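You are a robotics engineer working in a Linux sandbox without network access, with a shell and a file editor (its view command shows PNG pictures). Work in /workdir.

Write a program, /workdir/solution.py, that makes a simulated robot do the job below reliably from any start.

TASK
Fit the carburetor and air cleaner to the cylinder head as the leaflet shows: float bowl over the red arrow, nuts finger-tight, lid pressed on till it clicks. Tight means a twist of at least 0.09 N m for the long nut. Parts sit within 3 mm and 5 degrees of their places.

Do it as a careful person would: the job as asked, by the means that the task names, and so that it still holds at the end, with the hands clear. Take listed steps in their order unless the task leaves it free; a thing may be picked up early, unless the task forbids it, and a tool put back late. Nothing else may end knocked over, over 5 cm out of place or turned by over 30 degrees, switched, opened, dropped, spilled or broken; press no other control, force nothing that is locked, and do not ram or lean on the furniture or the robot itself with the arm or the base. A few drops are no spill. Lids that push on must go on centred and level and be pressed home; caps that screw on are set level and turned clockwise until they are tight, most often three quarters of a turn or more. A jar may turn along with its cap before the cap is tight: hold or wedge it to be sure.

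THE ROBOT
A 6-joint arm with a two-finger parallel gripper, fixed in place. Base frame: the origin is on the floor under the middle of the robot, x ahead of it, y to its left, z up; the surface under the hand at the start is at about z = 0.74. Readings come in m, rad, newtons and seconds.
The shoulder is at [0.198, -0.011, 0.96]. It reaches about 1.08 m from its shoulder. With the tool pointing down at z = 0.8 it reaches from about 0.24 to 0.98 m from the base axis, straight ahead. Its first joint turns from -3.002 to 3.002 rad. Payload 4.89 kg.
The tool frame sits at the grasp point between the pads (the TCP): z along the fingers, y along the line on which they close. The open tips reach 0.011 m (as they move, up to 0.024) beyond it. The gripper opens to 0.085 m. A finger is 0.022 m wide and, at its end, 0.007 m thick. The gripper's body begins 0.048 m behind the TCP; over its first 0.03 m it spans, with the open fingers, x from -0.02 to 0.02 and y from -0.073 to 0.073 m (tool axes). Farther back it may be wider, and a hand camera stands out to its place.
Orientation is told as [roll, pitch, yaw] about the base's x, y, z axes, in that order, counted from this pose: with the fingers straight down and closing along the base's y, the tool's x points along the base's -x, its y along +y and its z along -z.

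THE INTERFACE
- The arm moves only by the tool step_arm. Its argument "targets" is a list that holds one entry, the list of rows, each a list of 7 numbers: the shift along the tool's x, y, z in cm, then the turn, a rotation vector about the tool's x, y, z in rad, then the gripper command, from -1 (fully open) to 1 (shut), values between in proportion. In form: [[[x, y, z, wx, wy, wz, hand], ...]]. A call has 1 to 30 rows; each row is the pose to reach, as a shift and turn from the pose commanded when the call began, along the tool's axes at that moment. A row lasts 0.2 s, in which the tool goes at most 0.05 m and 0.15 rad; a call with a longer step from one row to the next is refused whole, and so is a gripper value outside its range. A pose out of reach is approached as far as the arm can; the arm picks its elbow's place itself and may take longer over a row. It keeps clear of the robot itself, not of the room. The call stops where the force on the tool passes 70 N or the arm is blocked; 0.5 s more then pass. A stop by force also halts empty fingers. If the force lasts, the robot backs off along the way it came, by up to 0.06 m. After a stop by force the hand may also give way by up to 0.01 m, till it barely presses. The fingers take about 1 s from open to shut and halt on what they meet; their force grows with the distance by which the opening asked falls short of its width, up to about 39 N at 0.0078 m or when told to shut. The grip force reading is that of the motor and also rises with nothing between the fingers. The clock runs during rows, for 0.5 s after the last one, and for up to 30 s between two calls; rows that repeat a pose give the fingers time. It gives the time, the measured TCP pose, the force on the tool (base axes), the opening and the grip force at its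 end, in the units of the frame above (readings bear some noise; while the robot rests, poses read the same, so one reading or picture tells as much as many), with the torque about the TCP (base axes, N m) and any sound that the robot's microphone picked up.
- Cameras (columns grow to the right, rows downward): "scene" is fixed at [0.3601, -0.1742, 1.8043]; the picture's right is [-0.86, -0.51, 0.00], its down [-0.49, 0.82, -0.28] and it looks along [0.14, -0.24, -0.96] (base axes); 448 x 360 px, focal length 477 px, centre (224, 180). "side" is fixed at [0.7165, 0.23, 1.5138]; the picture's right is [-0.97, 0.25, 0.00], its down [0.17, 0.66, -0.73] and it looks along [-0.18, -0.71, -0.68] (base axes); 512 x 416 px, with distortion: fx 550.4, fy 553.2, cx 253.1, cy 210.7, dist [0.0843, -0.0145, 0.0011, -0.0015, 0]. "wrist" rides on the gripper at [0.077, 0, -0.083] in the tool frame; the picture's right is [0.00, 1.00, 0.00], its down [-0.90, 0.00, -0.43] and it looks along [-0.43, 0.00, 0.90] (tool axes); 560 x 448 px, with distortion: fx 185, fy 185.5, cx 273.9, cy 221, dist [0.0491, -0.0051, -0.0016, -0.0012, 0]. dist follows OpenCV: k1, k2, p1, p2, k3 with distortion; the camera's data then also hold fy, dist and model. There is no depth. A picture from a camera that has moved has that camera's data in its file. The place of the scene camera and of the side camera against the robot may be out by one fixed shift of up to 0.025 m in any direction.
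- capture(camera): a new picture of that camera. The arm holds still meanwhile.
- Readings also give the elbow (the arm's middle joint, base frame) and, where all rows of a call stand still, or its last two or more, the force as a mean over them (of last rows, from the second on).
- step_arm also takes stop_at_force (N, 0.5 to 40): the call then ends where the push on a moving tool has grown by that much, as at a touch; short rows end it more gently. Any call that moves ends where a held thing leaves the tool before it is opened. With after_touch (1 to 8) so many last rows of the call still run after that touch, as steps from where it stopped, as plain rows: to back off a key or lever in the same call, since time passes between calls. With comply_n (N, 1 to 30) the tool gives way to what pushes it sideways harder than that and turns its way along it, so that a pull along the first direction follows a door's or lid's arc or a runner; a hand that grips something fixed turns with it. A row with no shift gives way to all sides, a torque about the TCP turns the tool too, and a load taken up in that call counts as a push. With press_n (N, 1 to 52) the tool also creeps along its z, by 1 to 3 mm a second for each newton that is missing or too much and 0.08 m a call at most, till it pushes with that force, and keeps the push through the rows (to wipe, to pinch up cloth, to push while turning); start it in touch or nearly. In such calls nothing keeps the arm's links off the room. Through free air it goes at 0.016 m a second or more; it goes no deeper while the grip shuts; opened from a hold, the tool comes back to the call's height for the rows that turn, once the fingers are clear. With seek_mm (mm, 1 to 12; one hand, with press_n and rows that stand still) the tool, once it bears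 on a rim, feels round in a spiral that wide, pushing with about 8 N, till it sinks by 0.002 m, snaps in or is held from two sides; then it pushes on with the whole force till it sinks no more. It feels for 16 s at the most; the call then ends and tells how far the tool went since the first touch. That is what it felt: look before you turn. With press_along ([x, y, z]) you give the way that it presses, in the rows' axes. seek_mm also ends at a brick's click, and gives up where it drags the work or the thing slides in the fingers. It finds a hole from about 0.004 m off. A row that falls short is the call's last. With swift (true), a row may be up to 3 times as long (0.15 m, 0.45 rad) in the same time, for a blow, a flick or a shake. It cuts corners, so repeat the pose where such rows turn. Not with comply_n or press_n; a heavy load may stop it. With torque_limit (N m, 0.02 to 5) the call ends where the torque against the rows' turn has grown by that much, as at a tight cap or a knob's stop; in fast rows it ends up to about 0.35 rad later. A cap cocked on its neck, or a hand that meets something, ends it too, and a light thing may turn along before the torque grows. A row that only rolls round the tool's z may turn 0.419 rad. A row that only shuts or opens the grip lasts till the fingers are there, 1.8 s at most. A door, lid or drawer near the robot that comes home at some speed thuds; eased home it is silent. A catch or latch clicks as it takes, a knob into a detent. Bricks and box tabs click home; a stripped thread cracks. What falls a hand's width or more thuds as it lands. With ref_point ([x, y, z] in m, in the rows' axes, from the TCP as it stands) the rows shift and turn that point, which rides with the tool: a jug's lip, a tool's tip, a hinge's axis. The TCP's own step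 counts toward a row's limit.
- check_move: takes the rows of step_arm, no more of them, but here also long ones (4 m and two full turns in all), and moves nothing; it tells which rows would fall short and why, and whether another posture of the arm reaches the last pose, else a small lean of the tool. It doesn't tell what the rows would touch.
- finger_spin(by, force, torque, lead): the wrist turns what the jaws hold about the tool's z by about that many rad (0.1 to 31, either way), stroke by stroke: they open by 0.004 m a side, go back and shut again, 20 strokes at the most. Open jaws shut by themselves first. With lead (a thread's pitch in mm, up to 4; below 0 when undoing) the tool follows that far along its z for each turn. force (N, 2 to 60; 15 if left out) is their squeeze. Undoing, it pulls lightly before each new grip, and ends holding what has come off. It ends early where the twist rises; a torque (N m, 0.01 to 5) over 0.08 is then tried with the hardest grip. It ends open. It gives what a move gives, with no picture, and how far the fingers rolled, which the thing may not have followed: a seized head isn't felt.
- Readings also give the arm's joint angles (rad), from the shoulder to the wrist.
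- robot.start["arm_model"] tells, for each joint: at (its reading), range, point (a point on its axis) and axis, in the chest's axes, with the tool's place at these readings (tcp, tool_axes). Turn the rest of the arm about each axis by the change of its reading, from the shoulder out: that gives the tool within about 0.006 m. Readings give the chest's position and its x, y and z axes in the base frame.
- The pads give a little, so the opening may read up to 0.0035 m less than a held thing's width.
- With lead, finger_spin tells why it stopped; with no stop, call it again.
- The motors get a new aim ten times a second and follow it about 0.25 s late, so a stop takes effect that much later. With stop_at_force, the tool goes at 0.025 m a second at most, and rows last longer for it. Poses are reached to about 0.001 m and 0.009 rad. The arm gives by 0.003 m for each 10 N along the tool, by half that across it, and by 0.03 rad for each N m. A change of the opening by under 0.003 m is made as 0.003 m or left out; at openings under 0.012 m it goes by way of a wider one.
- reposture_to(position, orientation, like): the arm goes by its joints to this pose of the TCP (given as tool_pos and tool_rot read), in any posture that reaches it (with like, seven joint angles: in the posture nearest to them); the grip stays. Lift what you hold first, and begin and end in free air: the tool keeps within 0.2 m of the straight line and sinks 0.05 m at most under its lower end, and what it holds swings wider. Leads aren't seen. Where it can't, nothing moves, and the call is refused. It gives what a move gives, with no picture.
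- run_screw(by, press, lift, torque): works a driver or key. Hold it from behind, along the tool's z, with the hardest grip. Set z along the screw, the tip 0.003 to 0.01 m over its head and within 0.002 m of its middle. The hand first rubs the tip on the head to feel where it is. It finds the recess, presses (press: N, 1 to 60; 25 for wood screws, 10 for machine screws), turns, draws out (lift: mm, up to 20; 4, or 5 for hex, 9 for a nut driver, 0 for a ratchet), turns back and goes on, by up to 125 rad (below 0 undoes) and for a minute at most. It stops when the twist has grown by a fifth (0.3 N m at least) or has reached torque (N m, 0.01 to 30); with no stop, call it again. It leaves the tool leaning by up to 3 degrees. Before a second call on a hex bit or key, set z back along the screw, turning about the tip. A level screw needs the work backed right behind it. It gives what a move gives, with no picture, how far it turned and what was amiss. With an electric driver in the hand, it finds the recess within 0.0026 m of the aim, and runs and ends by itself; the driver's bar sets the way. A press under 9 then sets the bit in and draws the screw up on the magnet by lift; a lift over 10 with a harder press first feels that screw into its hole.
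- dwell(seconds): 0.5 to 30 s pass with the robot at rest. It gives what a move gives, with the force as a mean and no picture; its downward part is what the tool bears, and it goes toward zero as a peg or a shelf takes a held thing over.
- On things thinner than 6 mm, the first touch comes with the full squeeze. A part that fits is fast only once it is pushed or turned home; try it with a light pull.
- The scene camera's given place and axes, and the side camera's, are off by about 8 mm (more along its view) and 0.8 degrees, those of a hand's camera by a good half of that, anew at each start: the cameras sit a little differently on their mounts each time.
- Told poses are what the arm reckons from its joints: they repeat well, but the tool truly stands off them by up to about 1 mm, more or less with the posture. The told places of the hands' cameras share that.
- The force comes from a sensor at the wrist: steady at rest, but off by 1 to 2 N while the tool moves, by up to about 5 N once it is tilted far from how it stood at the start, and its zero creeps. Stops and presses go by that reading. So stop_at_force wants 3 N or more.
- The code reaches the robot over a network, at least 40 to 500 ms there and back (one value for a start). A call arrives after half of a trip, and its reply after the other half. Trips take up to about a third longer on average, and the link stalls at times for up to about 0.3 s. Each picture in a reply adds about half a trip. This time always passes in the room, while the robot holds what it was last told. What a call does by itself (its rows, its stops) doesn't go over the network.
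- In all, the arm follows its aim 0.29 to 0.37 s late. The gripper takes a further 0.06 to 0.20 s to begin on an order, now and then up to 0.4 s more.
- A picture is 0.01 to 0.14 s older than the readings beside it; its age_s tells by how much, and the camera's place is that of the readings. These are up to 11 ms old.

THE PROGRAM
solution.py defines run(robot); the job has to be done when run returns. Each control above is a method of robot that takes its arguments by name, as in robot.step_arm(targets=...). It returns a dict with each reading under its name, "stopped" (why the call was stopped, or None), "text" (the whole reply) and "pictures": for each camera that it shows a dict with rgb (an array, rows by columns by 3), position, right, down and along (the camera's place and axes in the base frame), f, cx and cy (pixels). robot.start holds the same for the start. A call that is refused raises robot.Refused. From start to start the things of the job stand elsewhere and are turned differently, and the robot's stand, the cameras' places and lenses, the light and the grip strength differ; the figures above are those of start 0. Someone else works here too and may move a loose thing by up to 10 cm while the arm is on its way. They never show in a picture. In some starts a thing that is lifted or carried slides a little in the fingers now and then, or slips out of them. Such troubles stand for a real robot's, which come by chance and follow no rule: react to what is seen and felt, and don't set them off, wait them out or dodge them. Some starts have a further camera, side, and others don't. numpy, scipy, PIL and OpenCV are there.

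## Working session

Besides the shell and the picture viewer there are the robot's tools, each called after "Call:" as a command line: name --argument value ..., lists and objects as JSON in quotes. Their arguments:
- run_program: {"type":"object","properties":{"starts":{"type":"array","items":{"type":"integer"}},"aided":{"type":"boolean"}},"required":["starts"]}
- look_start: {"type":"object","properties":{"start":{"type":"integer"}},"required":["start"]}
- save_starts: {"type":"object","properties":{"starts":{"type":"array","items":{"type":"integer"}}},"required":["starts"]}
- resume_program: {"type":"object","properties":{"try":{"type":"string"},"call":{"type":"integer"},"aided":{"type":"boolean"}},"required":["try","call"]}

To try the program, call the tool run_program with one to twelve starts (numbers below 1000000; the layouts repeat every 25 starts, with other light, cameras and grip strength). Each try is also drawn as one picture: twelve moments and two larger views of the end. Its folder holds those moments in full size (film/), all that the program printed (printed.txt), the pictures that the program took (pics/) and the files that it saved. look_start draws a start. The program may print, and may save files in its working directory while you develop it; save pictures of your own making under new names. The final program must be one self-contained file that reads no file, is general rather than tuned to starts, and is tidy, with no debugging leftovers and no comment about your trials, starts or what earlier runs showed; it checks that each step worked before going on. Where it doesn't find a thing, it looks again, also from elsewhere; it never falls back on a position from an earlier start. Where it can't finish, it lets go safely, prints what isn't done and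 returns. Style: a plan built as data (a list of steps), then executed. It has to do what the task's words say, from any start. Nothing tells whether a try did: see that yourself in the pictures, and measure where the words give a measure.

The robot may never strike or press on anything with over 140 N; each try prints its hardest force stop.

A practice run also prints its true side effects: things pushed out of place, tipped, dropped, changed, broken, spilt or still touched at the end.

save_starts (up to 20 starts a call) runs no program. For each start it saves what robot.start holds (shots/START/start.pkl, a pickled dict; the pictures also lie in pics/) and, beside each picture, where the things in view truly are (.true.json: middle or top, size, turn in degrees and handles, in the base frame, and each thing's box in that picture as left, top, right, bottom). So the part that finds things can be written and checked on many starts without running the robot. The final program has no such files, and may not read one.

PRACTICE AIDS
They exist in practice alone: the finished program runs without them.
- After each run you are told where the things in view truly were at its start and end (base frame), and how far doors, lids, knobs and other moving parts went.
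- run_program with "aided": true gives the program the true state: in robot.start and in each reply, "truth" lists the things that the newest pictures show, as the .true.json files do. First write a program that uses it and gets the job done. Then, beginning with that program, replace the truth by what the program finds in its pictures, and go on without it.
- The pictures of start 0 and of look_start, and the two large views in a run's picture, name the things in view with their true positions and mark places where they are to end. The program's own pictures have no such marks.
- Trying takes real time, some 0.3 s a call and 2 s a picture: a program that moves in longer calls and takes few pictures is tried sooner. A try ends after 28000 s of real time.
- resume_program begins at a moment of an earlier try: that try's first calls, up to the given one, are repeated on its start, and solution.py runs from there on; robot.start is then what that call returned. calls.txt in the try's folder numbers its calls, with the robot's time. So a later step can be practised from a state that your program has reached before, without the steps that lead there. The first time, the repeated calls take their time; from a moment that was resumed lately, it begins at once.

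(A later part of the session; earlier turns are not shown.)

```bash
cd /workdir && sed -n 1,420p src/g_job.py
```

```text
# ---------------------------------------------------------------- the plan

@dataclass(eq=False)
class Step:
    model: Model
    seat: float                 # mm over the bench: where its underside comes to rest when set on
    entry: float                # mm: where its underside meets the studs or the lip that guide it
    x: float = 0.0              # mm along the studs
    on_base: bool = False       # guided by the air cleaner base, not by the studs
    finish: str = ""            # what is done once it is set on


PLAN = [
    Step(PORT_GASKET, PORT_Z, STUD_TIP_Z),
    Step(INSULATOR, 65.5, STUD_TIP_Z),
    Step(CARB_GASKET, 79.5, STUD_TIP_Z),
    Step(CARBURETOR, 81, STUD_TIP_Z),
    Step(SPACER, 133, STUD_TIP_Z),
    Step(BASE, 137, STUD_TIP_Z),
    Step(NUT, 147, STUD_TIP_Z, x=-STUD_X, finish="tighten"),
    Step(NUT, 147, STUD_TIP_Z, x=STUD_X, finish="tighten"),
    Step(FILTER, 141, 149, on_base=True),
    Step(FOAM, 169, 174, on_base=True),
    Step(LID, 142.5, 149, on_base=True, finish="press"),
]
BASE_STEP = PLAN[5]
FLOOR_Z = 141                   # mm: the floor of the base, on which the nuts and the lid end
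HOVER = 0.045
LIKE = 0.33                     # a likeness above this counts as found
NUT_TORQUE = 0.16
TRIES = 4
FEELING = 0.9 * MM * np.array([(x, y, 0) for x, y in ((0, 0), (0, 0), (1, 0), (-1, 0), (0, 1), (0, -1), (1, 1), (-1, -1),
                                                      (1, -1), (-1, 1), (2, 0), (-2, 0), (0, 2), (0, -2))])
SLIDES = [Pose(MM * np.array([x, 0, z]), turn([0, angle, 0]))
          for x, z, angle in product((0, -4, 4, -8, 8), (0, 4, 8), (0, -0.15, 0.15, -0.3, 0.3))]
MISFITS = [Pose(MM * np.array([x, y, z]), turn([roll, pitch, 0])) for x, y, z, roll, pitch in
           [(x, y, 0, 0, 0) for x, y in product((0, -5, 5, -10, 10), (0, -5, 5))]
           + [(0, 0, 4, roll, pitch) for roll, pitch in ((0.16, 0), (-0.16, 0), (0, 0.07), (0, -0.07))]
           + [(0, 0, z, 0, 0) for z in (4, 8, 12, 16)]]
NUT_MISFITS = [NUT_LYING @ Pose.flat(UP * z * MM, yaw) @ end @ NUT_LYING.inverse()
               for z, yaw, end in product((0, 3, 6), (0, -0.35, 0.35), (Pose.flat((0, 0, 0), 0), NUT_ON_HEAD))]


@dataclass
class Hold:
    """A part in the fingers."""
    step: Step
    grasp: Grasp
    pads: Pose                  # in the tool frame: where the pads met the part; it goes along if the part slides
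    part: Pose                  # in the frame `pads`
    outline: Edges              # in the frame `pads`: what the hand camera saw of the part when it was gripped

    @property
    def pose(self):
        return self.pads @ self.part


# ---------------------------------------------------------------- the job

class Job:
    def __init__(self, robot):
        self.hand = Hand(robot)
        scene = robot.start["pictures"]["scene"]
        along = np.array(scene["along"])
        self.middle = scene["position"] + along * (BENCH_Z - scene["position"][2]) / along[2]
        self.z = BENCH_Z
        self.bench = None       # its colour
        self.head = None
        self.base = None        # the air cleaner base's pose under the nuts
        self.fixed = []         # blocks of what stays in place
        self.places = {}        # step: where its part was last seen
        self.done = []
        self.hold = None
        self.overview = []
        self.area = None        # the outline of the bench's part that the job's things stood on

    # ---- moving

    def blocks(self, without=None):
        return self.fixed + [piece.at(pose) for step, pose in self.places.items() if step is not without
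                             for piece in step.model.bulk]

    def fits_in(self, tool, opening, blocks, rise=HOVER, room=0.001):
        """Whether the hand can come straight down to this pose."""
        return (reachable(tool) and reachable(tool.shifted(UP * rise))
                and all(clearance(tool.shifted(UP * z), opening, blocks, self.z + 0.006) > room
                        for z in (0, 0.025, 0.05, 0.075, 0.1)))

    def travel(self, goal, opening=None):
        hand = self.hand
        step = self.hold and self.hold.step
        blocks, points = self.blocks(step), self.hold.pose(step.model.points) if step else None
        widest = max(hand.opening, opening or 0)
        stops = route(hand.pose, goal, lambda tool: clearance(tool, widest, blocks, self.z, points))
        for stop in stops:
            if not hand.pose.near(stop, 0.002, 0.02):
                hand.move(stop, 0.03 if step else 0.045)
            hand.asked = opening or hand.asked

    def view(self, point, distance, swing=0.0, slant=0.0):
        blocks = self.blocks()
        for tool in viewpoints(point, distance, swing, slant):
            if reachable(tool) and clearance(tool, FULL_OPENING, blocks, self.z) > 0.012:
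                self.travel(tool, FULL_OPENING)
                return self.hand.look()
        raise Trouble("there is no place to look from")

    # ---- looking

    def sweep(self, radius, z, offsets, swing=0.0):
        """Pictures from a row of places across the bench."""
        ahead, views = bearing(self.middle), []
        for offset in offsets:
            tool = Pose(heading(ahead) * radius + heading(ahead + np.pi / 2) * offset + UP * z, tool_axes(ahead + swing))
            if reachable(tool) and clearance(tool, FULL_OPENING, self.blocks(), self.z) > 0.012:
                self.travel(tool, FULL_OPENING)
                views.append(self.hand.look())
        return views

    def whole_bench(self):
        return Sheet(self.middle + heading(bearing(self.middle)) * 0.04, 0.42, 0.7, 0.002, bearing(self.middle))

    def survey(self):
        """Calibrates the hand camera, and finds the head, the leaflet and the parts."""
        hand, ahead = self.hand, bearing(self.middle)
        radius = np.clip(np.hypot(*self.middle[:2]), 0.6, 0.72)
        views = self.sweep(radius, 1.04, (-0.36, -0.18, 0, 0.18, 0.36))
        spot = heading(ahead) * (radius - 0.1) + UP * BENCH_Z
        for swing, lean, height in ((1.45, 0, 0.3), (0, -0.5, 0.34), (-1.45, 0, 0.3), (0, 0.3, 0.3)):
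            axes = tool_axes(ahead + swing, lean)
            sight = axes @ [-np.sin(0.3), 0, np.cos(0.3)]
            place = spot + sight * height / sight[2] - axes @ CAMERA_IN_TOOL
            self.travel(Pose(at_height(place, max(place[2], 0.97)), axes))
            views.append(hand.look())
        hand.fix, self.z = calibrate(views[1:4] + views[5:], spot + heading(ahead) * 0.1)
        for view in views:
            view.correct(hand.fix)
        self.overview, self.bench = views, bench_colour(views[:5], self.middle, self.z)
        sheet = self.whole_bench()
        self.head = self.spot(HEAD, views, sheet)
        if self.head is None:
            self.head = self.spot(HEAD, self.sweep(radius - 0.15, 1.04, (0.4, 0.13, -0.13, -0.4), 0.8), sheet)
        if self.head is None:
            raise Trouble("the cylinder head was not found")
        self.fixed = [piece.at(self.head) for piece in HEAD.bulk]
        for score, pose in search(LEAFLET, views, sheet, self.z, self.bench, 3)[:2]:
            if score > 0.4 and pose.R[:, 1] @ heading(ahead) > 0:
                self.fixed += [piece.at(pose) for piece in LEAFLET.bulk]
        for step in sorted(PLAN, key=lambda step: step.model is NUT):
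            for guess in self.locate(step, views, sheet)[:1]:
                self.places[step] = guess
        self.fixed += [STAND.at(pose) for step, pose in self.places.items() if step.model.rest]
        self.area = cv2.convexHull(np.float32([pose.p[:2] for pose in (self.head, *self.places.values())]))
        close = [self.view(self.head(UP * STUD_TIP_Z * MM), 0.14, swing) for swing in (-1.4, 1.4, 0)]
        self.head, like = likeness(HEAD, self.head, close, self.bench, LYING)
        if like < LIKE:
            raise Trouble("the cylinder head could not be measured")

    def spot(self, model, views, sheet, avoid=()):
        """The pose of the model on the sheet, or None."""
        found = [(0.0, None)]
        for rest in {model.rest, 0.0}:
            guesses = [guess for _, guess in search(model, views, sheet, self.z + rest, self.bench, 12)
                       if all(piece.distance(guess.p + UP * 0.006) > 0 for piece in avoid)]
            found += [likeness(model, guess.shifted(guess.R[:, 0] * shift), views, self.bench, LYING)[::-1]
                      for guess in guesses[:4] for shift in ((0, -0.003, 0.003) if model is NUT else (0,))]
        like, pose = max(found, key=lambda entry: entry[0])
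        return pose if like > (LIKE if len(views) < 4 else LIKE / 2) else None

    def locate(self, step, views, sheet):
        """Where on the sheet the step's part may be, as well as pictures from afar can tell, the likeliest first."""
        taken = self.blocks(step)
        if step.model is NUT:
            return [Pose.flat(at_height(speck, self.z), 0) for speck in bright_specks(views, sheet, self.z + 0.009)
                    if np.hypot(*(speck - SHOULDER)[:2]) < 1.0 and all(piece.distance(speck) > 0.008 for piece in taken)][:4]
        pose = self.spot(step.model, views, sheet, self.fixed[:len(HEAD.bulk)])
        return [pose] if pose else []

    def look_closely(self, step, around, radius, swings):
        """Looks for the step's part round a point, and notes its pose."""
        try:
            views = [self.view(at_height(around, self.z), 0.13 + radius, swing) for swing in swings]
        except Trouble:
            return False
        others = [piece.at(pose) for other, pose in self.places.items() if other is not step for piece in other.model.bulk]
        pose = self.spot(step.model, views, Sheet(around, radius + 0.07, radius + 0.07, 0.001), others)
        if pose is not None:
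            self.places[step] = pose
        return pose is not None

    def find(self, step):
        """Looks where the part was last seen, then round about, then all over the bench."""
        swings = (-1.5, 1.5, 0) if step.model is NUT else (0,)

        def guesses():
            if step in self.places:
                around = self.places[step].p
                yield around
                if self.look_closely(step, around, 0.1, (-1.2, 0, 1.2)):
                    yield self.places[step].p
            for radius, z, swing in ((0.72, 0.98, 0.0), (0.5, 0.98, 0.0), (0.62, 1.04, 1.2)):
                views = self.sweep(radius, z, np.arange(-0.54, 0.55, 0.18), swing)
                yield from (pose.p for pose in self.locate(step, views, self.whole_bench()))

        if not any(self.look_closely(step, guess, 0.02, swings) for guess in guesses()):
            raise Trouble("it was not found")

    def measure_hold(self):
        """Looks whether the part has slid in the fingers, and gives its pose in the tool frame."""
        hold, hand = self.hold, self.hand
        views = [hand.look()]
        pads, share = fit(hold.outline, hand.pose @ hold.pads, views, SLIDING)
        if share < 0.6:
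            pads, share = best_fit(hold.outline, hand.pose @ hold.pads, SLIDES, views, SLIDING, 0.2)
        if share < 0.3 or not hand.gripping:
            raise Trouble("it is not seen in the fingers")
        hold.pads = hand.pose.inverse() @ pads
        return hold.pose

    # ---- choosing

    def seat(self, step, z=None):
        frame = Pose.flat(at_height(self.base.p, self.head.p[2]), self.base.yaw) if step.on_base else self.head
        return frame @ Pose.flat(MM * np.array([step.x, 0, z or step.seat]), 0)

    def goals(self, step):
        """The poses in which the part is in its place."""
        if step.model is NUT:
            return [self.seat(step) @ Pose.flat((0, 0, 0), yaw) @ NUT_LYING.inverse() for yaw in np.arange(24) * np.pi / 12]
        return [self.seat(step), self.seat(step) @ HALF_TURN][:1 + step.model.symmetric]

    def release_pose(self, step, goal, held):
        """As low as the hand can bring the part, before its fingers meet the stack or its palm the studs."""
        tool, fingers = goal @ held.inverse(), finger_balls(self.hand.opening)
        lowest = (tool(fingers[:, :3])[:, 2] - fingers[:, 3]).min()
        stack = self.head.p[2] + MM * (FLOOR_Z if step.finish else step.seat)
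        return tool.shifted(UP * max(0, stack + 0.0007 - lowest, self.head.p[2] + MM * (STUD_TIP_Z - 30) - tool.p[2]))

    def best_goal(self, step, held, opening):
        """The cost and the pose of the best way to set on a part that is held like this, or None."""
        blocks, found = self.blocks(step), []
        for goal in self.goals(step):
            tool = self.release_pose(step, goal, held)
            rise = (goal @ held.inverse()).p[2] + MM * (self.clear_height(step) - step.seat) - tool.p[2]
            if (lean_of(tool) < (1.3 if step.model is NUT else 0.56)
                    and self.fits_in(tool.shifted(UP * 0.002), opening, blocks, rise)):
                found.append((0.4 * lean_of(tool) ** 2 + strain(tool), goal))
        return min(found, key=lambda entry: entry[0], default=None)

    def clear_height(self, step):
        """In mm: the height at which the part's underside passes over all that is on the head."""
        tops = [self.places[other](other.model.points)[:, 2].max() for other in self.done]
        return max([STUD_TIP_Z] + [(top - self.head.p[2]) / MM for top in tops]) + 12

    def choose(self, step, pose, must_fit=False):
        """The best grasp on the part at this pose: one that can set it on, else one that can move it."""
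        blocks, best = self.blocks(step), (np.inf, None)
        for grasp in grasps(step.model, self.z + 0.0006 - pose.p[2]):
            if grasp.cost > best[0]:
                break
            if (grasp.fits or not must_fit) and self.fits_in(pose @ grasp.tool, grasp.opening, blocks,
                                                             room=0.012 if must_fit else 0.001):
                goal = grasp.fits and self.best_goal(step, grasp.tool.inverse(), grasp.opening)
                if goal or not must_fit:
                    cost = grasp.cost + (goal[0] if goal else 2.0)
                    best = min(best, (cost, replace(grasp, fits=bool(goal), cost=cost)), key=lambda entry: entry[0])
        return best[1]

    def free_place(self, step, held):
        """A bare place on the bench where the part can be set down, and taken well from there."""
        here, blocks = self.hand.pose @ held, self.blocks(step)
        points = Sheet(self.middle, 0.5, 0.5, 0.03)
        points = points.point(points.cells, self.z).reshape(-1, 3)
        size = np.linalg.norm(step.model.points[:, :2], axis=1).max() + 0.02
        for point in points[np.argsort(np.linalg.norm(points - here.p, axis=1))]:
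            if (not 0.4 < np.hypot(*(point - SHOULDER)[:2]) < 0.84
                    or cv2.pointPolygonTest(self.area, tuple(map(float, point[:2])), True) < -0.03
                    or any(piece.distance(point) < size for piece in blocks)):
                continue
            disc = Sheet(point, size, size, 0.008)
            colours = colours_at(disc.point(disc.cells, self.z).reshape(-1, 3), self.overview, self.bench)
            if not len(colours) or np.mean(np.any(np.abs(colours) > (0.55, 0.16, 0.16), 1)) > 0.03:
                continue
            for turned in sorted(np.radians(np.arange(-180, 180, 30)), key=abs):
                pose = Pose.flat(point, here.yaw + turned)
                if self.fits_in(pose @ held.inverse(), self.hold.grasp.opening, blocks, room=0.004):
                    grasp = self.choose(step, pose, must_fit=True)
                    if grasp and grasp.cost < (0.9 if step.model is NUT else 0.1):
                        return pose
        raise Trouble("there is no free place to set it down")

    # ---- handling

    def still_there(self, step, distance, angle):
        """Looks at the part from where the hand is, and tells whether it lies as it was noted."""
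        before = self.places[step]
        pose, like = likeness(step.model, before, [self.hand.look()], self.bench, LYING)
        if like > LIKE:
            self.places[step] = pose
        return like > LIKE and pose.near(before, distance, angle)

    def take(self, step):
        hand, model = self.hand, step.model
        if step not in self.places or self.places[step].p[2] < self.head.p[2] + MM * PORT_Z / 2:
            self.find(step)
        grasp = self.choose(step, self.places[step])
        if grasp is None:
            raise Trouble("it cannot be reached")
        self.travel((self.places[step] @ grasp.tool).shifted(UP * HOVER), grasp.opening)
        if not self.still_there(step, 0.006, 0.15):
            raise Trouble("it is no longer where it was seen")
        tool = self.places[step] @ grasp.tool
        touched = hand.move(tool.shifted(UP * 0.006), 0.004, touch=5) or hand.creep(tool)
        if (touched and hand.pose.p[2] > tool.p[2] + 0.002) or not self.still_there(step, 0.003, 0.1):
            raise Trouble("it is no longer where it was seen")
        hand.grip(grasp.width - model.squeeze)
        if not hand.gripping:
            hand.grip(grasp.opening)
            raise Trouble("the fingers missed it")
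        view, pads = hand.look(), Pose.flat(UP * (tip_reach(hand.opening) - 0.004), 0)
        held = grasp.tool.inverse().shifted(hand.pose.inverse()(self.places[step](grasp.tool.p)) * [1, 0, 1])
        edges = model.edges.narrowed(hand.opening / grasp.width) if model.soft else model.edges
        outline = traced(edges, hand.pose @ held, view, hand.pose @ pads)
        self.hold, hand.carrying = Hold(step, grasp, pads, pads.inverse() @ held, outline), True
        hand.rise(HOVER)
        self.measure_hold()

    def let_go(self):
        hand, hold = self.hand, self.hold
        self.places[hold.step] = hand.pose @ hold.pose
        self.hold, hand.carrying = None, False
        hand.grip(hold.grasp.width + 0.011)

    def set_down(self, step):
        """Puts the held part on a free place of the bench."""
        hand = self.hand
        tool = self.free_place(step, self.hold.pose) @ self.hold.pose.inverse()
        self.travel(tool.shifted(UP * HOVER))
        if not hand.move(tool.shifted(UP * 0.005), 0.003, touch=4):
            hand.creep(tool.shifted(-UP * 0.001), touch=3)
        self.let_go()
        hand.rise(HOVER)

    def set_on(self, step):
        """Brings the held part over its place, feels it onto its guides, lowers it and lets go."""
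        hand = self.hand
        choice = self.best_goal(step, self.hold.pose, self.hold.grasp.opening)
        if choice is None:
            raise Trouble("it sits badly in the fingers")
        goal = choice[1]

        def tool_at(z, aside=0.0):
            return goal.shifted(UP * MM * (z - step.seat) + aside) @ self.hold.pose.inverse()

        self.travel(tool_at(self.clear_height(step)))
        for aside in FEELING @ self.head.R.T:
            self.measure_hold()
            above = tool_at(step.entry + 8, aside)
            hand.move(above.shifted(UP * max(0, hand.aim.p[2] - above.p[2])))
            touched = hand.move(above, 0.002, touch=4) or hand.creep(tool_at(step.entry - 3, aside))
            if not touched or hand.pose.p[2] < tool_at(step.entry - 2).p[2]:
                break
            hand.move(tool_at(self.clear_height(step), aside), 0.005)
        else:
            raise Trouble("it does not go on")
        self.lower(step, goal.shifted(aside))
        self.let_go()
        hand.rise(max(0.03, self.head.p[2] + MM * (self.clear_height(step) + 30) - hand.pose.p[2]))

    def lower(self, step, goal):
        """Slides the held part down its guides, and eases it sideways where it catches."""
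        hand = self.hand
        for aside in 0.6 * FEELING @ self.head.R.T:
            lowest = self.release_pose(step, goal.shifted(aside), self.hold.pose)
            height = hand.aim.p[2] - lowest.p[2]
            hand.move(lowest.shifted(UP * height), 0.002, touch=8)
            if height < 0.006 or not hand.move(lowest.shifted(UP * 0.004), 0.002, touch=5):
                hand.creep(lowest)
            held = self.measure_hold() if step.on_base else self.hold.pose      # a long part tips on the lip unfelt
            if hand.pose.p[2] < self.release_pose(step, goal, held).p[2] + 0.002:
                return
            hand.rise(0.003)

    def seated(self, step, z):
        """Looks whether the part is in its place with its underside at height z (mm), and notes its pose."""
        model, released = step.model, self.places[step]
        expected = min(self.goals(step), key=lambda goal: goal.gap_to(released)[1]).shifted(UP * MM * (z - step.seat))
        self.places[step] = expected
        edges = model.top if model is FILTER else model.edges       # the lip of the base hides the filter's foot
        offsets = (NUT_MISFITS if model is NUT else MISFITS) + [expected.inverse() @ released]
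        upright = NUT_LYING if model is NUT else Pose.flat((0, 0, 0), 0)
        top, found = at_height(expected.p, expected(model.points)[:, 2].max()), None
        for swings in ((-0.9, 0.9), (1.5, 0, -1.5)):
            views = [self.view(top, 0.15, swing, 0.4) for swing in swings]
            pose, share = best_fit(edges, expected, offsets, views, STACKED, 0.06)
            if share * np.sqrt(colour_match(model, pose, views, self.bench)) < LIKE:
                continue
            self.places[step] = found = pose
            error = (expected @ upright).inverse() @ pose @ upright
            straight = error.tilt < 0.15 if model is NUT else error.tilt < 0.05 and abs(error.yaw) < 0.07
            if straight and np.hypot(*error.p[:2]) < 0.002 and abs(error.p[2]) < 0.0022:
                if model is NUT:
                    self.base = fit(BASE.edges, self.base or self.seat(BASE_STEP), views, LEVEL)[0]
                return True
        self.places[step] = found or Pose.flat(at_height(expected.p, self.z), 0)
        return False

    def tighten(self, step):
        hand = self.hand
        nut = self.places[step] @ NUT_LYING
        ahead = bearing(nut.p - SHOULDER)
        tool = Pose(self.seat(step)(UP * (0.008 + tip_reach(0.012))), tool_axes(ahead + wrap(nut.yaw - ahead, np.pi / 3)))
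        self.travel(tool.shifted(UP * 0.025), 0.024)
        hand.move(tool.shifted(UP * 0.008), 0.004, touch=5)
        hand.creep(tool)
        for _ in range(6):
            hand.note(hand.robot.finger_spin(by=31, torque=NUT_TORQUE, lead=1.0))
            hand.asked = hand.opening
            if "twist" in hand.reply["text"]:
                break
```

```bash
cd /workdir && sed -n '421,$p' src/g_job.py; cat dev/dbg.py dev/build.sh dev/log.sh
```

```text
        else:
            raise Trouble("it does not get tight")
        hand.grip(0.024)
        hand.rise(0.035)

    def press(self, step):
        hand = self.hand
        top = self.places[step](UP * step.model.points[:, 2].max())
        tool = Pose(top + UP * tip_reach(0.03), tool_axes(self.head.yaw + np.pi / 2))
        self.travel(tool.shifted(UP * 0.02), 0.03)
        hand.move(tool.shifted(-UP * 0.008), 0.001, touch=4)
        for force in (20, 35, 50, 52):
            hand.follow([hand.aim] * 10, press_n=force)
            if "heard" in hand.reply["text"]:
                break
        else:
            hand.rise(0.04)
            raise Trouble("it does not click")
        hand.rise(0.04)

    def carry_out(self, step):
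        """One go at a step.  A part that cannot be set on as it is held is only brought to a better place."""
        self.take(step)
        if not self.hold.grasp.fits:
            self.set_down(step)
            return False
        self.set_on(step)
        if not self.seated(step, step.seat):
            raise Trouble("it is not in its place")
        return True

    def finish(self, step):
        for _ in range(TRIES):
            try:
                getattr(self, step.finish)(step)
                if self.seated(step, FLOOR_Z):
                    return
            except Trouble as trouble:
                print(f"{step.model.name}: {trouble}")
                self.recover(step)
        raise Trouble(f"the {step.model.name} did not go home")

    def recover(self, step):
        """Gets the hand empty and clear."""
        hand = self.hand
        if self.hold and hand.gripping:
            try:
                self.set_down(step)
                return
            except Trouble as trouble:
                print(f"{step.model.name}: {trouble}")
        if self.hold:
            self.let_go()
            self.places[step] = Pose.flat(at_height(self.places[step].p, self.z), 0)
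        hand.rise(HOVER)

    def run(self):
        self.survey()
        for step in PLAN:
            for _ in range(TRIES):
                try:
                    if self.carry_out(step):
                        break
                except Trouble as trouble:
                    print(f"{step.model.name}: {trouble}")
                    self.recover(step)
            else:
                raise Trouble(f"the {step.model.name} could not be fitted")
            if step.finish:
                self.finish(step)
            self.done.append(step)
            print(f"{step.model.name}: fitted")


def run(robot):
    job = Job(robot)
    try:
        job.run()
    except Trouble as trouble:
        print(f"Stopped: {trouble}.  Not done: {', '.join(step.model.name for step in PLAN if step not in job.done)}.")


# ---- dev logging
import pickle,time as _t
np.set_printoptions(precision=3,suppress=True,linewidth=200,legacy='1.25')
_L=open('dbg.txt','w'); _S={'n':0,'job':None,'pics':[],'truth':[],'holds':{}}
def dbg(*a): print(f"[{_S['job'].hand.reply['time_s']:.0f}s p{_S['n']}]",*a,file=_L,flush=True)
def mm(p): return '('+' '.join(f'{x*1000:.1f}' for x in p)+')'
def pp(p): return 'None' if p is None else mm(p.p)+' rv('+' '.join(f'{x:.3f}' for x in turn_of(p.R))+')'
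def _wrap(cls,name,after):
    f=getattr(cls,name) if cls else globals()[name]
    def g(*a,**k):
        try: r=f(*a,**k)
        except Trouble as e:
            if not getattr(e,'told',0): dbg('!! TROUBLE',name,e); e.told=1
            raise
        after(r,*a,**k); return r
    setattr(cls,name,g) if cls else globals().__setitem__(name,g)
class _Rob:
    def __init__(s,r): s.r=r
    def __getattr__(s,k): return getattr(s.r,k)
    def capture(s,**k):
        r=s.r.capture(**k); _S['truth']=r.get('truth') or []; return r
def _init(r,j,robot): _S['job']=j; j.hand.robot=_Rob(robot)
_wrap(Job,'__init__',_init)
def _true(name,near):
    c=[t for t in _S['truth'] if t['name']==name]
    return min(c,key=lambda t:np.linalg.norm(np.array(t['centre'])-near)) if c else None
def _tr(name,near):
    t=_true(name,near); return '' if not t else f"TRUE {mm(np.array(t['centre']))} yaw {t['yaw']:.0f} tilt {t['tilt']}"
def _look(v,h):
    _S['n']+=1; j=_S['job']
    _S['pics'].append((h.pose.p,h.pose.R,h.opening,_S['truth']))
    pickle.dump(dict(pics=_S['pics'],fix=h.fix,z=j.z,bench=j.bench,head=j.head and (j.head.p,j.head.R),holds=_S['holds']),open('dbg.pkl','wb'))
_wrap(Hand,'look',_look)
def _note(r,h,reply,aim=None):
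    if _S['job'] and (reply.get('stopped') or 'heard' in reply['text'] or 'rolled' in reply['text']):
        hd=_S['job'].hold; j=_S['job']
        at=mm((j.head.inverse()@h.pose@hd.pose@(NUT_LYING if hd.step.model is NUT else Pose.flat((0,0,0),0))).p) if hd else mm(h.pose.p)
        dbg('    reply:',(reply.get('stopped') or '').replace('the force on the tool changed by as much','touch')[:44],reply.get('heard',''),reply.get('fingers rolled',''),at,reply['contact_force'],h.opening)
_wrap(Hand,'note',_note)
_wrap(Hand,'grip',lambda r,h,o:dbg('   grip',round(o,4),'->',h.opening,h.reply['finger_force'],h.reply['contact_force']))
def _keep(name):
    def f(r,*a,**k): _S[name]=r
    _wrap(None,name,f)
_keep('likeness'); _keep('best_fit')
_fit=fit
def fit(*a,**k):
    r=_fit(*a,**k); _S.setdefault('fits',[]).append(r[1]); return r
_wrap(Job,'still_there',lambda r,j,s,*a:dbg('   there' if r else '   NOT THERE',pp(_S['likeness'][0]),f"{_S['likeness'][1]:.2f}",'' if r else _tr(s.model.name,j.places[s].p)))
_wrap(Job,'survey',lambda r,j:dbg('SURVEY',j.hand.fix*1000,f'{j.z:.4f}',pp(j.head),f"{_S['likeness'][1]:.2f}",len(j.fixed),'missing',[s.model.name for s in PLAN if s not in j.places]))
def _ch(r,j,s,p,must_fit=False):
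    if not must_fit: dbg('  choose',r and (r.fits,round(r.cost,2),round(r.width,4),'lean',round(lean_of(p@r.tool),2)))
_wrap(Job,'choose',_ch)
_wrap(Job,'free_place',lambda r,j,s,h:dbg('  free place',pp(r)))
_mh=Job.measure_hold
def _measure(j):
    _S['fits']=[]
    try: return _mh(j)
    finally:
        h=j.hold; t=_true(h.step.model.name,j.hand.pose.p); d=h.pads.shifted(-UP*(tip_reach(h.grasp.width)-.004))
        _S['holds'][_S['n']]=(h.step.model.name,h.pose.p,h.pose.R)
        dbg('   hold',mm(d.p[[0,2]]),f"{turn_of(d.R)[1]:.3f} share {_S['fits'][0]:.2f} {max(_S['fits']):.2f} n={len(h.outline.point)}",
            '' if not t else f"TRUE {mm((j.hand.pose@h.pose).inverse()(np.array(t['centre'])))} tilt {t['tilt']}")
Job.measure_hold=_measure
def _rel(j,s): return pp(j.head.inverse()@j.places[s]@(NUT_LYING if s.model is NUT else Pose.flat((0,0,0),0)))
_wrap(Job,'seated',lambda r,j,s,*a:dbg('  SEATED' if r else '  NOT SEATED',s.model.name,_rel(j,s),f"{_S['best_fit'][1]:.2f}",_tr(s.model.name,j.places[s].p)))
_lg=Job.let_go
def _let(j):
    s=j.hold.step; _lg(j); dbg('  let go',_rel(j,s),'base',j.base and mm((j.head.inverse()@j.base).p))
Job.let_go=_let
for _n in ('take','set_on','set_down','find','travel','tighten','press','carry_out','recover'): _wrap(Job,_n,lambda *a,**k:None)
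_mv=Hand.move
def _move(h,goal,*a,**k):
    try: return _mv(h,goal,*a,**k)
    except Trouble as e:
        if 'short' in str(e):
            dbg('   short: at',pp(h.pose),'goal',pp(goal),'gap',h.pose.gap_to(goal),'q',h.reply['joint angles'],'post',posture(goal)[:2],np.linalg.norm(posture(goal)[3]-SHOULDER))
            st=h.pose.inverse()@goal
            dbg('   ',h.robot.check_move(targets=[[[*map(float,100*st.p),*map(float,turn_of(st.R)),-1.0]]])['text'][:400])
        raise
Hand.move=_move
_sp=Job.spot
def _spot(j,m,v,*a,**k):
    t=_t.process_time(); r=_sp(j,m,v,*a,**k); l=r and likeness(m,r,v,j.bench,LYING)[1]
    if m is NUT and r: dbg('   flipped',round(max(likeness(m,(r@HALF_TURN).shifted(r.R[:,0]*d),v,j.bench,LYING)[1] for d in (0,-.003,.003)),2),'flange to',round(np.degrees(r.yaw)))
    if j.area is not None or not l or l<0.45: dbg('spot',m.name,len(v),pp(r),l and round(l,2),_tr(m.name,j.hand.pose.p))
    return r
Job.spot=_spot
_run=run
def run(robot):
    import traceback
    try: _run(robot)
    except Exception as e: dbg('CRASH',traceback.format_exc()); print('CRASH',repr(e))
#!/bin/bash
cd /workdir; if [ "$1" = final ]; then cat src/[a-z]_*.py > solution.py; else cat src/[a-z]_*.py dev/dbg.py "$@" > solution.py; fi; python3 -m py_compile solution.py && wc -l solution.py
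#!/bin/bash
# short digest of a run: dev/log.sh 024_start0
for d in "$@"; do echo "== $d"; grep -v "there (\|reply:   [0-9]\|   grip\|^.*spot .* [13] (" /workdir/runs/$d/dbg.txt | awk '
/   hold/ { if (match($0,/hold \(([-0-9.]+) ([-0-9.]+)\) ([-0-9.]+) share ([0-9.]+)/,m)) { if (m[1]*m[1]+m[2]*m[2]<0.5 && m[3]*m[3]<0.0004 && m[4]>0.55) next } }
/  SEATED|let go|choose \(True, 0\.[0-9]*, [0-9.]*, .lean., 0\.[0-5]|rose to the torque/ { next }
{ print }' | cut -c1-165; done
```

```bash
cd /workdir && ls runs | tail -5; cat runs/028_start5/dbg.txt | cut -c1-330 | head -90; python3 -c "
import pickle
s=pickle.load(open('shots/5/start.pkl','rb'))
import pprint
pprint.pprint(s['arm_model'])
print({k:v for k,v in s.items() if k not in ('pictures','arm_model','text','truth')})
"
```

```text
027_start1
028_start0
028_start1
028_start4
028_start5
[74s p12] SURVEY [-2.764 -0.744  1.485  7.198  5.185 -8.52 ] 0.7406 (715.3 350.0 740.6) rv(0.002 0.001 -1.571) 0.70 11 missing []
[79s p13] spot port gasket 1 (655.1 563.9 754.5) rv(0.000 0.000 1.454) 0.92 TRUE (655.0 564.0 755.0) yaw -97 tilt 0
[79s p13]   choose (True, 0.01, 0.0614, 'lean', 0.0)
[86s p14]    there (655.0 563.6 754.5) rv(0.000 0.000 1.446) 0.75 
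[94s p15]    there (655.0 564.0 754.1) rv(0.000 0.000 1.445) 0.59 
[96s p15]    grip 0.0574 -> 0.0612 17.8 [-0.4, -0.1, 2.8]
[98s p17]    hold (0.0 0.3) -0.004 share 0.79 0.79 n=160 TRUE (-0.8 -1.2 0.3) tilt 0
[105s p18]    hold (-0.1 0.4) -0.007 share 0.80 0.80 n=160 TRUE (-0.7 -0.4 0.3) tilt 1
[126s p18]    grip 0.0724 -> 0.0732 0.0 [-0.6, 0.4, -0.3]
[126s p18]   let go (-0.9 0.3 108.0) rv(-0.002 0.006 -3.141) base None
[136s p20]   SEATED port gasket (-0.3 -0.1 63.2) rv(-0.013 0.033 3.120) 0.68 TRUE (715.0 350.0 805.0) yaw -90 tilt 0
[145s p21] spot insulator block 1 (819.9 281.6 740.3) rv(0.000 0.000 -0.783) 0.76 TRUE (829.0 290.0 747.0) yaw -45 tilt 0
[145s p21]   choose (True, 0.06, 0.0588, 'lean', 0.0)
[148s p22]    there (819.9 281.5 740.0) rv(-0.000 0.000 -0.783) 0.63 
[156s p22]     reply: stopped in row 2: touch as was asked; the co   (820.9 281.1 765.0) [0.8, -0.2, 0.0] 0.0669
[156s p22] !! TROUBLE take it is no longer where it was seen
[160s p23] spot insulator block 1 (819.9 281.4 740.3) rv(0.000 0.000 -0.790) 0.74 TRUE (829.0 290.0 747.0) yaw -45 tilt 0
[160s p23]   choose (True, 0.06, 0.0588, 'lean', 0.0)
[163s p24]    there (819.9 281.5 740.0) rv(-0.000 0.000 -0.778) 0.62 
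[170s p24]     reply: stopped in row 3: touch as was asked; the co   (819.7 281.5 768.8) [0.0, 0.7, 1.0] 0.0673
[170s p24] !! TROUBLE take it is no longer where it was seen
[174s p25] spot insulator block 1 (819.8 281.6 740.3) rv(0.000 0.000 -0.789) 0.73 TRUE (829.0 290.0 747.0) yaw -45 tilt 0
[174s p25]   choose (True, 0.06, 0.0588, 'lean', 0.0)
[177s p26]    there (820.1 281.7 740.0) rv(-0.000 0.000 -0.783) 0.63 
[185s p26]     reply: stopped in row 3: touch as was asked; the co   (821.0 282.0 764.1) [0.8, 0.5, -0.2] 0.0669
[185s p27]    there (820.0 281.7 739.7) rv(-0.000 -0.000 -0.782) 0.61 
[187s p27]    grip 0.0548 -> 0.0587 18.0 [-0.3, 0.0, 0.2]
[189s p29]    hold (-0.1 0.2) 0.001 share 0.74 0.74 n=256 TRUE (0.5 11.8 7.4) tilt 0
[195s p30]    hold (0.1 -0.1) 0.004 share 0.76 0.76 n=256 TRUE (1.0 11.5 7.1) tilt 1
[209s p30]     reply: stopped in row 11: touch as was asked; the c   (0.2 0.3 133.2) [0.6, 0.1, 0.8] 0.0587
[221s p30]    grip 0.0698 -> 0.0699 0.2 [0.0, 0.2, 0.2]
[221s p30]   let go (-0.3 0.2 97.1) rv(0.004 0.003 -0.002) base None
[231s p32]   SEATED insulator block (0.1 0.1 65.0) rv(-0.005 -0.006 0.002) 0.62 TRUE (728.0 350.0 812.0) yaw -90 tilt 0
[237s p33] spot carburetor gasket 1 (719.7 556.1 754.5) rv(-0.000 0.000 1.451) 0.9 TRUE (720.0 556.0 755.0) yaw -97 tilt 0
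[237s p33]   choose (True, 0.01, 0.0614, 'lean', 0.0)
[244s p34]    there (719.9 556.1 754.3) rv(0.000 0.000 1.448) 0.73 
[252s p35]    there (719.8 556.1 753.9) rv(0.000 0.000 1.454) 0.66 
[254s p35]    grip 0.0574 -> 0.0612 17.3 [-0.8, -0.1, 0.3]
[256s p37]    hold (-0.0 0.3) 0.002 share 0.77 0.77 n=156 TRUE (-0.5 -0.3 0.7) tilt 0
[264s p38]    hold (0.0 0.3) 0.003 share 0.86 0.86 n=156 TRUE (-0.5 0.2 1.3) tilt 0
[285s p38]    grip 0.0724 -> 0.0732 0.1 [-0.3, -0.1, 0.3]
[285s p38]   let go (-0.6 0.4 108.6) rv(-0.004 0.009 -3.141) base None
[295s p40]   SEATED carburetor gasket (-0.0 -0.6 78.8) rv(-0.007 -0.018 -3.135) 0.77 TRUE (715.0 350.0 820.0) yaw -90 tilt 0
[303s p41] spot carburetor 1 (931.6 608.8 740.3) rv(0.000 0.000 2.821) 0.89 TRUE (934.0 622.0 766.0) yaw 161 tilt 0
[303s p41]   choose (False, 4.06, 0.0618, 'lean', 0.83)
[313s p42]    there (931.6 609.5 739.9) rv(0.000 0.000 2.806) 0.79 
[322s p42]    short: at (927.1 604.3 800.1) rv(-2.096 -1.705 -1.166) goal (925.5 606.0 796.2) rv(-2.095 -1.705 -1.157) gap (0.004530415983100874, 0.0062663647097606365) q [0.393, 1.513, 0.0, 0.291, 2.567, 1.182, 2.327] post (0.3950910230035472, 2.327399370357849) 0.8088079442677734
[322s p42]     every row is in reach
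[322s p42] !! TROUBLE take the arm fell short of a pose
[335s p43] spot carburetor 1 (931.9 608.9 740.3) rv(0.000 0.000 2.821) 0.89 TRUE (934.0 622.0 766.0) yaw 161 tilt 0
[335s p43]   choose (False, 4.06, 0.0618, 'lean', 0.83)
[345s p44]    there (931.5 609.6 739.9) rv(0.000 0.000 2.807) 0.81 
[354s p44]    short: at (926.8 604.4 799.5) rv(-2.099 -1.702 -1.161) goal (925.4 606.1 795.6) rv(-2.094 -1.706 -1.157) gap (0.004497609278027029, 0.005423769902593588) q [0.393, 1.522, 0.0, 0.276, 2.557, 1.182, 2.328] post (0.39504517710473197, 2.326406477177059) 0.8088011105536016
[354s p44]     every row is in reach
[354s p44] !! TROUBLE take the arm fell short of a pose
[367s p45] spot carburetor 1 (932.0 609.2 740.3) rv(0.000 0.000 2.821) 0.89 TRUE (934.0 622.0 766.0) yaw 161 tilt 0
[367s p45]   choose (False, 4.06, 0.0618, 'lean', 0.83)
[377s p46]    there (931.7 609.5 740.0) rv(0.000 0.000 2.808) 0.80 
[390s p46]     reply: stopped in row 6: the arm was blocked (forea   (928.8 604.2 799.4) [-1.5, -3.5, -0.4] 0.076
[390s p46] !! TROUBLE take it is no longer where it was seen
[401s p47] spot carburetor 1 (932.0 609.1 740.3) rv(0.000 0.000 2.818) 0.89 TRUE (934.0 622.0 766.0) yaw 161 tilt 0
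[401s p47]   choose (False, 4.06, 0.0618, 'lean', 0.83)
[410s p48]    there (931.5 609.6 740.0) rv(0.000 0.000 2.806) 0.80 
[422s p48]    short: at (927.4 604.0 799.4) rv(-2.100 -1.700 -1.167) goal (925.4 606.0 796.0) rv(-2.095 -1.706 -1.157) gap (0.0044591545883576065, 0.008852919359106953) q [0.393, 1.518, 0.0, 0.286, 2.567, 1.183, 2.33] post (0.3950974862150919, 2.327099870210018) 0.8087010893330002
[422s p48]     every row is in reach
[422s p48] !! TROUBLE take the arm fell short of a pose
{'at': [0.14207, -0.00017, 0.0, 1.73329, 1.73311, 1.5708, 0.14277],
 'axis': [[0.0, 0.0, 1.0],
          [-0.1415, 0.9899, 0.0],
          [0.0, 0.0, 0.0],
          [-0.1415, 0.9899, 0.0],
          [0.1415, -0.9899, 0.0],
          [-0.9899, -0.1415, 0.0],
          [0.0, -0.0001, -1.0]],
 'point': [[0.06, 0.0, 0.0],
           [0.0405, 0.1366, 0.0],
           [0.0405, 0.1366, 0.0],
           [0.0589, 0.0069, 0.425],
           [0.4419, 0.0617, 0.3617],
           [0.4239, 0.1874, 0.3617],
           [0.5229, 0.2015, 0.2617]],
 'range': [[-2.96706, 2.96706],
           [-1.65806, 1.95477],
           [0.0, 0.0],
           [0.03491, 2.86234],
           [-1.15192, 4.76475],
           [-2.96706, 2.96706],
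           [-3.05433, 3.05433]],
 'slides': [False, False, False, False, False, False, False],
 'tcp': [0.5229, 0.2015, 0.1196],
 'tool_axes': [[-1.0, 0.0007, 0.0],
               [0.0007, 1.0, -0.0001],
               [0.0, -0.0001, -1.0]]}
{'stopped': None, 'time_s': 0.0, 'tool_pos': [0.5231, 0.2013, 1.0796], 'tool_rot': [0.0, 0.0, -0.001], 'contact_force': [0.0, 0.0, 0.0], 'ft_torque': [0.0, 0.0, 0.0], 'grip_width': 0.0851, 'finger_force': 0.1, 'joint angles': [0.141, 0.0, 0.0, 1.733, 1.733, 1.571, 0.143], 'elbow': [0.059, 0.0069, 1.3849], 'chest position': [0.0001, -0.0001, 0.96], 'chest axes': [[1.0, -0.0004, 0.0], [0.0004, 1.0, 0.0], [0.0, 0.0, 1.0]]}
```

```bash
cd /workdir && cat dev/plan.py dev/lib.py dev/rv.py dev/edit.py; ls runs/028_start5 runs/028_start5/film
```

```text
exec(open('/workdir/dev/lib.py').read())
HEADS=pickle.load(open('/workdir/dev/heads.pkl','rb'))
OFFS={'insulator block':(0,12),'carburetor':(2.5,-11.2)}
class Rob:
    def __init__(s,k): s.start=pickle.load(open(f'/workdir/shots/{k}/start.pkl','rb'))
def relayout(j,rng):
    """positions as in another layout, jittered, with new turns, not overlapping"""
    k=int(rng.integers(25)); o,_=make(k); new={}; obs=[b for b in j.fixed]
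    def clear(bl): return all(b.distance(a.pose.p)>0.015 and a.distance(b.pose.p)>0.02 for a in obs for b in bl) and all(a.distance(np.linspace(b.points(),b.points()[::-1][[2,1,0]*9] if 0 else np.roll(b.points(),3,0),4).reshape(-1,3)).min()>0.006 for a in obs for b in bl)
    rel={s:o.head.inverse()@p for s,p in o.places.items()}; G=[s for s in PLAN if s.model.rest]
    for s in [PLAN[2]]+[s for s in PLAN if s not in G]:
        for _ in range(300):
            p=j.head@Pose.flat(rel[s].p+[*rng.normal(0,.035,2),0],rel[s].yaw+rng.normal(0,.3) if s in G else rng.uniform(-np.pi,np.pi))
            ps={q:p@rel[s].inverse()@rel[q] for q in G} if s in G else {s:p}
            bl=[b.at(v) for q,v in ps.items() for b in q.model.bulk+([STAND] if q in G else [])]
            if clear(bl) and all(.33<np.hypot(*v.p[:2])<(1.07 if s not in G else .98) for v in ps.values()): break
        new.update(ps); obs+=bl
    j.places=new
def make(k,seed=0,jit=0.0):
    rng=np.random.default_rng(seed*100+k); j=Job(Rob(k)); h=j.hand; T=truth(k); log=[]
    j.head=Pose.flat(at_height(HEADS[k][0],.74),np.round(HEADS[k][1]/(np.pi/4))*np.pi/4); j.fixed=[b.at(j.head) for b in HEAD.bulk]
    for t in T:
        if t['name']=='carburetor leaflet':
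            y=np.radians(t['yaw']); j.fixed+=[b.at(Pose.flat(at_height(t['centre'],.74)-.091*heading(y+np.pi/2),y)) for b in LEAFLET.bulk]; break
    for s in PLAN:
        t=next(t for t in T if t['name']==s.model.name); T.remove(t)
        y=np.radians(t['yaw']) if s.model is not NUT else rng.uniform(-np.pi,np.pi); o=OFFS.get(s.model.name,(0,0))
        j.places[s]=Pose.flat(at_height(t['centre'],.74+s.model.rest)-turn_z(y)@[o[0]*MM,o[1]*MM,0],y)
    if seed>=10: relayout(j,rng)
    j.fixed+=[STAND.at(p) for s,p in j.places.items() if s.model.rest]
    j.area=cv2.convexHull(np.float32([p.p[:2] for p in (j.head,*j.places.values())]))
    j.calls=0
    def follow(poses,**o):
        j.calls+=1
        for p in poses:
            if not (np.linalg.norm(posture(p)[3]-SHOULDER)<0.816 and abs(posture(p)[1])<3.05): log.append(f'UNREACH {np.linalg.norm(posture(p)[3]-SHOULDER):.3f} {posture(p)[1]:.2f}'); break
        h.pose=poses[-1]; h.opening=max(h.asked,j.hold.grasp.width if j.hold else 0); h.gripping=True; h.reply=dict(stopped=None,text='heard twist')
    h.follow=follow; h.look=lambda:None; h.note=lambda r:None; h.robot.finger_spin=lambda **k:None
    j.still_there=lambda *a:True; j.measure_hold=lambda:j.hold.pose
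    def find(step): j.view(at_height(j.places[step].p,j.z),0.15,0)
    j.find=find
    ch=j.choose
    def choose(step,pose,must_fit=False):
        g=ch(step,pose,must_fit)
        if not must_fit and g and (g.cost>(0.6 if step.model is not NUT else 0.9)): log.append(f"{step.model.name[-9:]}:{'' if g.fits else 'FETCH '}c{g.cost:.2f} l{np.degrees(lean_of(pose@g.tool)):.0f} o{(g.opening-g.width)*1000:.0f}")
        return g
    j.choose=choose
    return j,log
def traced(*a): return None
def best_fit(e,g,*a): return g,1.0
def colour_match(*a): return 1.0
def colours_at(p,*a): return np.zeros((len(p),3))
def test(k,seed=0):
    j,log=make(k,seed); t=time.time()
    try: [j.view(j.head(UP*STUD_TIP_Z*MM),0.14,s) for s in (-1.4,1.4,0)]
    except Trouble as e: log.append(f'!!HEADVIEW {e}')
    for s in PLAN:
        for _ in range(3):
            try:
                if j.carry_out(s): break
            except Trouble as e:
                log.append(f'!!{s.model.name}: {e} (held {bool(j.hold)})'); j.hold=None; j.places[s]=j.goals(s)[0]; j.hand.pose=Pose(j.head(UP*.3),tool_axes(bearing(j.head.p))); break
        else: log.append(f'!!{s.model.name} loops')
        j.done.append(s)
    return f'{k}/{seed} {time.time()-t:.0f}s '+' | '.join(log)
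if __name__=='__main__':
    from multiprocessing import Pool
    ks=eval(sys.argv[1]) if len(sys.argv)>1 else range(25); seeds=eval(sys.argv[2]) if len(sys.argv)>2 else [0]
    with Pool(2) as p:
        for l in p.starmap(test,[(k,s) for s in seeds for k in ks],1): print(l)
import glob,json,pickle,sys,time,os
src=''.join(open(f).read() for f in sorted(glob.glob('/workdir/src/*.py')))
exec(compile(src,'all','exec'))
np.set_printoptions(precision=4,suppress=True,linewidth=200)
def truth(s):
    T={}
    for c in ['scene','wrist','side']:
        for t in json.load(open(f'/workdir/shots/{s%25}/pics/000_{c}.true.json'))['things']:
            T[(t['name'],tuple(t['centre']))]=t
    return list(T.values())
def loadpic(fn):
    p=json.load(open(fn[:-4]+'.json')); p['rgb']=cv2.imread(fn)[...,::-1].copy(); return p
_d=pickle.load(open('/workdir/shots/0/start.pkl','rb'))
_M=View(_d['pictures']['wrist']).told
_m=_d['arm_model']
MOUNT=Pose(np.array(_d['tool_pos']),DOWN_AXES).inverse()@_M
def mkview(p,fix=np.zeros(6),opening=0.085):
    t=View(p).told@MOUNT.inverse()
    return View(p,fix,t,opening)
def loadrun(d,cam='wrist'): return [loadpic(f) for f in sorted(glob.glob(d+f'/pics/*_{cam}.png'))]
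def grid(ims,cols,fn='/workdir/v/a.png',gamma=0.75):
    ims=list(ims); H=max(i.shape[0] for i in ims); W=max(i.shape[1] for i in ims)
    ims=[np.pad(i,((0,H-i.shape[0]),(0,W-i.shape[1]),(0,0))) for i in ims]
    while len(ims)%cols: ims.append(ims[0]*0)
    M=np.vstack([np.hstack(ims[i:i+cols]) for i in range(0,len(ims),cols)])
    cv2.imwrite(fn,(255*(M/255.)**gamma).astype(np.uint8)[...,::-1])
# helpers to look at a debug run
exec(open('/workdir/dev/lib.py').read())
class Run:
    def __init__(s,d):
        if not os.path.isdir(str(d)): d=glob.glob(f'/workdir/runs/{int(d):03d}_*')[0]
        s.d=d; s.D=pickle.load(open(d+'/dbg.pkl','rb')); s.files=[f for f in sorted(glob.glob(d+'/pics/*_wrist.png'))]
        s.files=s.files[len(s.files)-len(s.D['pics']):]
        s.fix,s.z,s.bench=s.D['fix'],s.D['z'],s.D['bench']; s.head=s.D['head'] and Pose(*s.D['head'])
    def view(s,n):
        p,R,o=s.D['pics'][n-1][:3]; pic=loadpic(s.files[n-1])
        if s.d.split('/')[-1]<'019':
            p0,R0=s.D['pics'][28][:2]; t=View(pic).told@(Pose(p0,R0).inverse()@View(loadpic(s.files[28])).told).inverse(); p,R=t.p,t.R
        return View(pic,s.fix,Pose(p,R),o)
def crop(v,centre,half=60,scale=4,things=()):
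    c=v.project(np.array(centre)); x0,y0=int(c[0])-half,int(c[1])-half
    im=cv2.warpAffine(v.rgb,np.float32([[scale,0,-x0*scale+(scale-1)/2],[0,scale,-y0*scale+(scale-1)/2]]),(2*half*scale,2*half*scale),flags=cv2.INTER_CUBIC)
    for m,pose,col in things:
        pts=m.edges.seen_from(pose.inverse()(v.camera.p))[0]
        for u in v.project(pose(pts)):
            cv2.circle(im,(int((u[0]-x0+.5)*scale),int((u[1]-y0+.5)*scale)),1,col,-1)
    return im
def P(p,rv): return Pose(np.array(p)*MM,turn(rv))
class FakeRobot:
    def __init__(s,start): s.start=start
class Replay:
    """runs Job.survey on the stored pictures of a run"""
    def __new__(c,r,start=0):
        j=Job(FakeRobot(pickle.load(open(f'/workdir/shots/{start%25}/start.pkl','rb')))); n=[0]
        def look():
            n[0]+=1; v=r.view(n[0]); v.correct(j.hand.fix); j.hand.pose=v.tool; return v
        j.hand.look=look; j.travel=lambda *a,**k:None; j.n=n
        return j
def edit(p,*pairs):
    p='/workdir/'+p; s=open(p).read()
    for a,b in pairs:
        if isinstance(a,tuple):
            i=s.index(a[0]); j=s.index(a[1],i); s=s[:i]+b+s[j:]
        else:
            assert a in s,a
            s=s.replace(a,b)
    open(p,'w').write(s)
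runs/028_start5:
calls.txt
dbg.pkl
dbg.txt
film
film.png
pics
printed.txt
solution.py

runs/028_start5/film:
00_0s.png
01_17s.png
02_77s.png
03_95s.png
04_115s.png
05_139s.png
06_177s.png
07_209s.png
08_248s.png
09_295s.png
10_375s.png
11_426s.png
```

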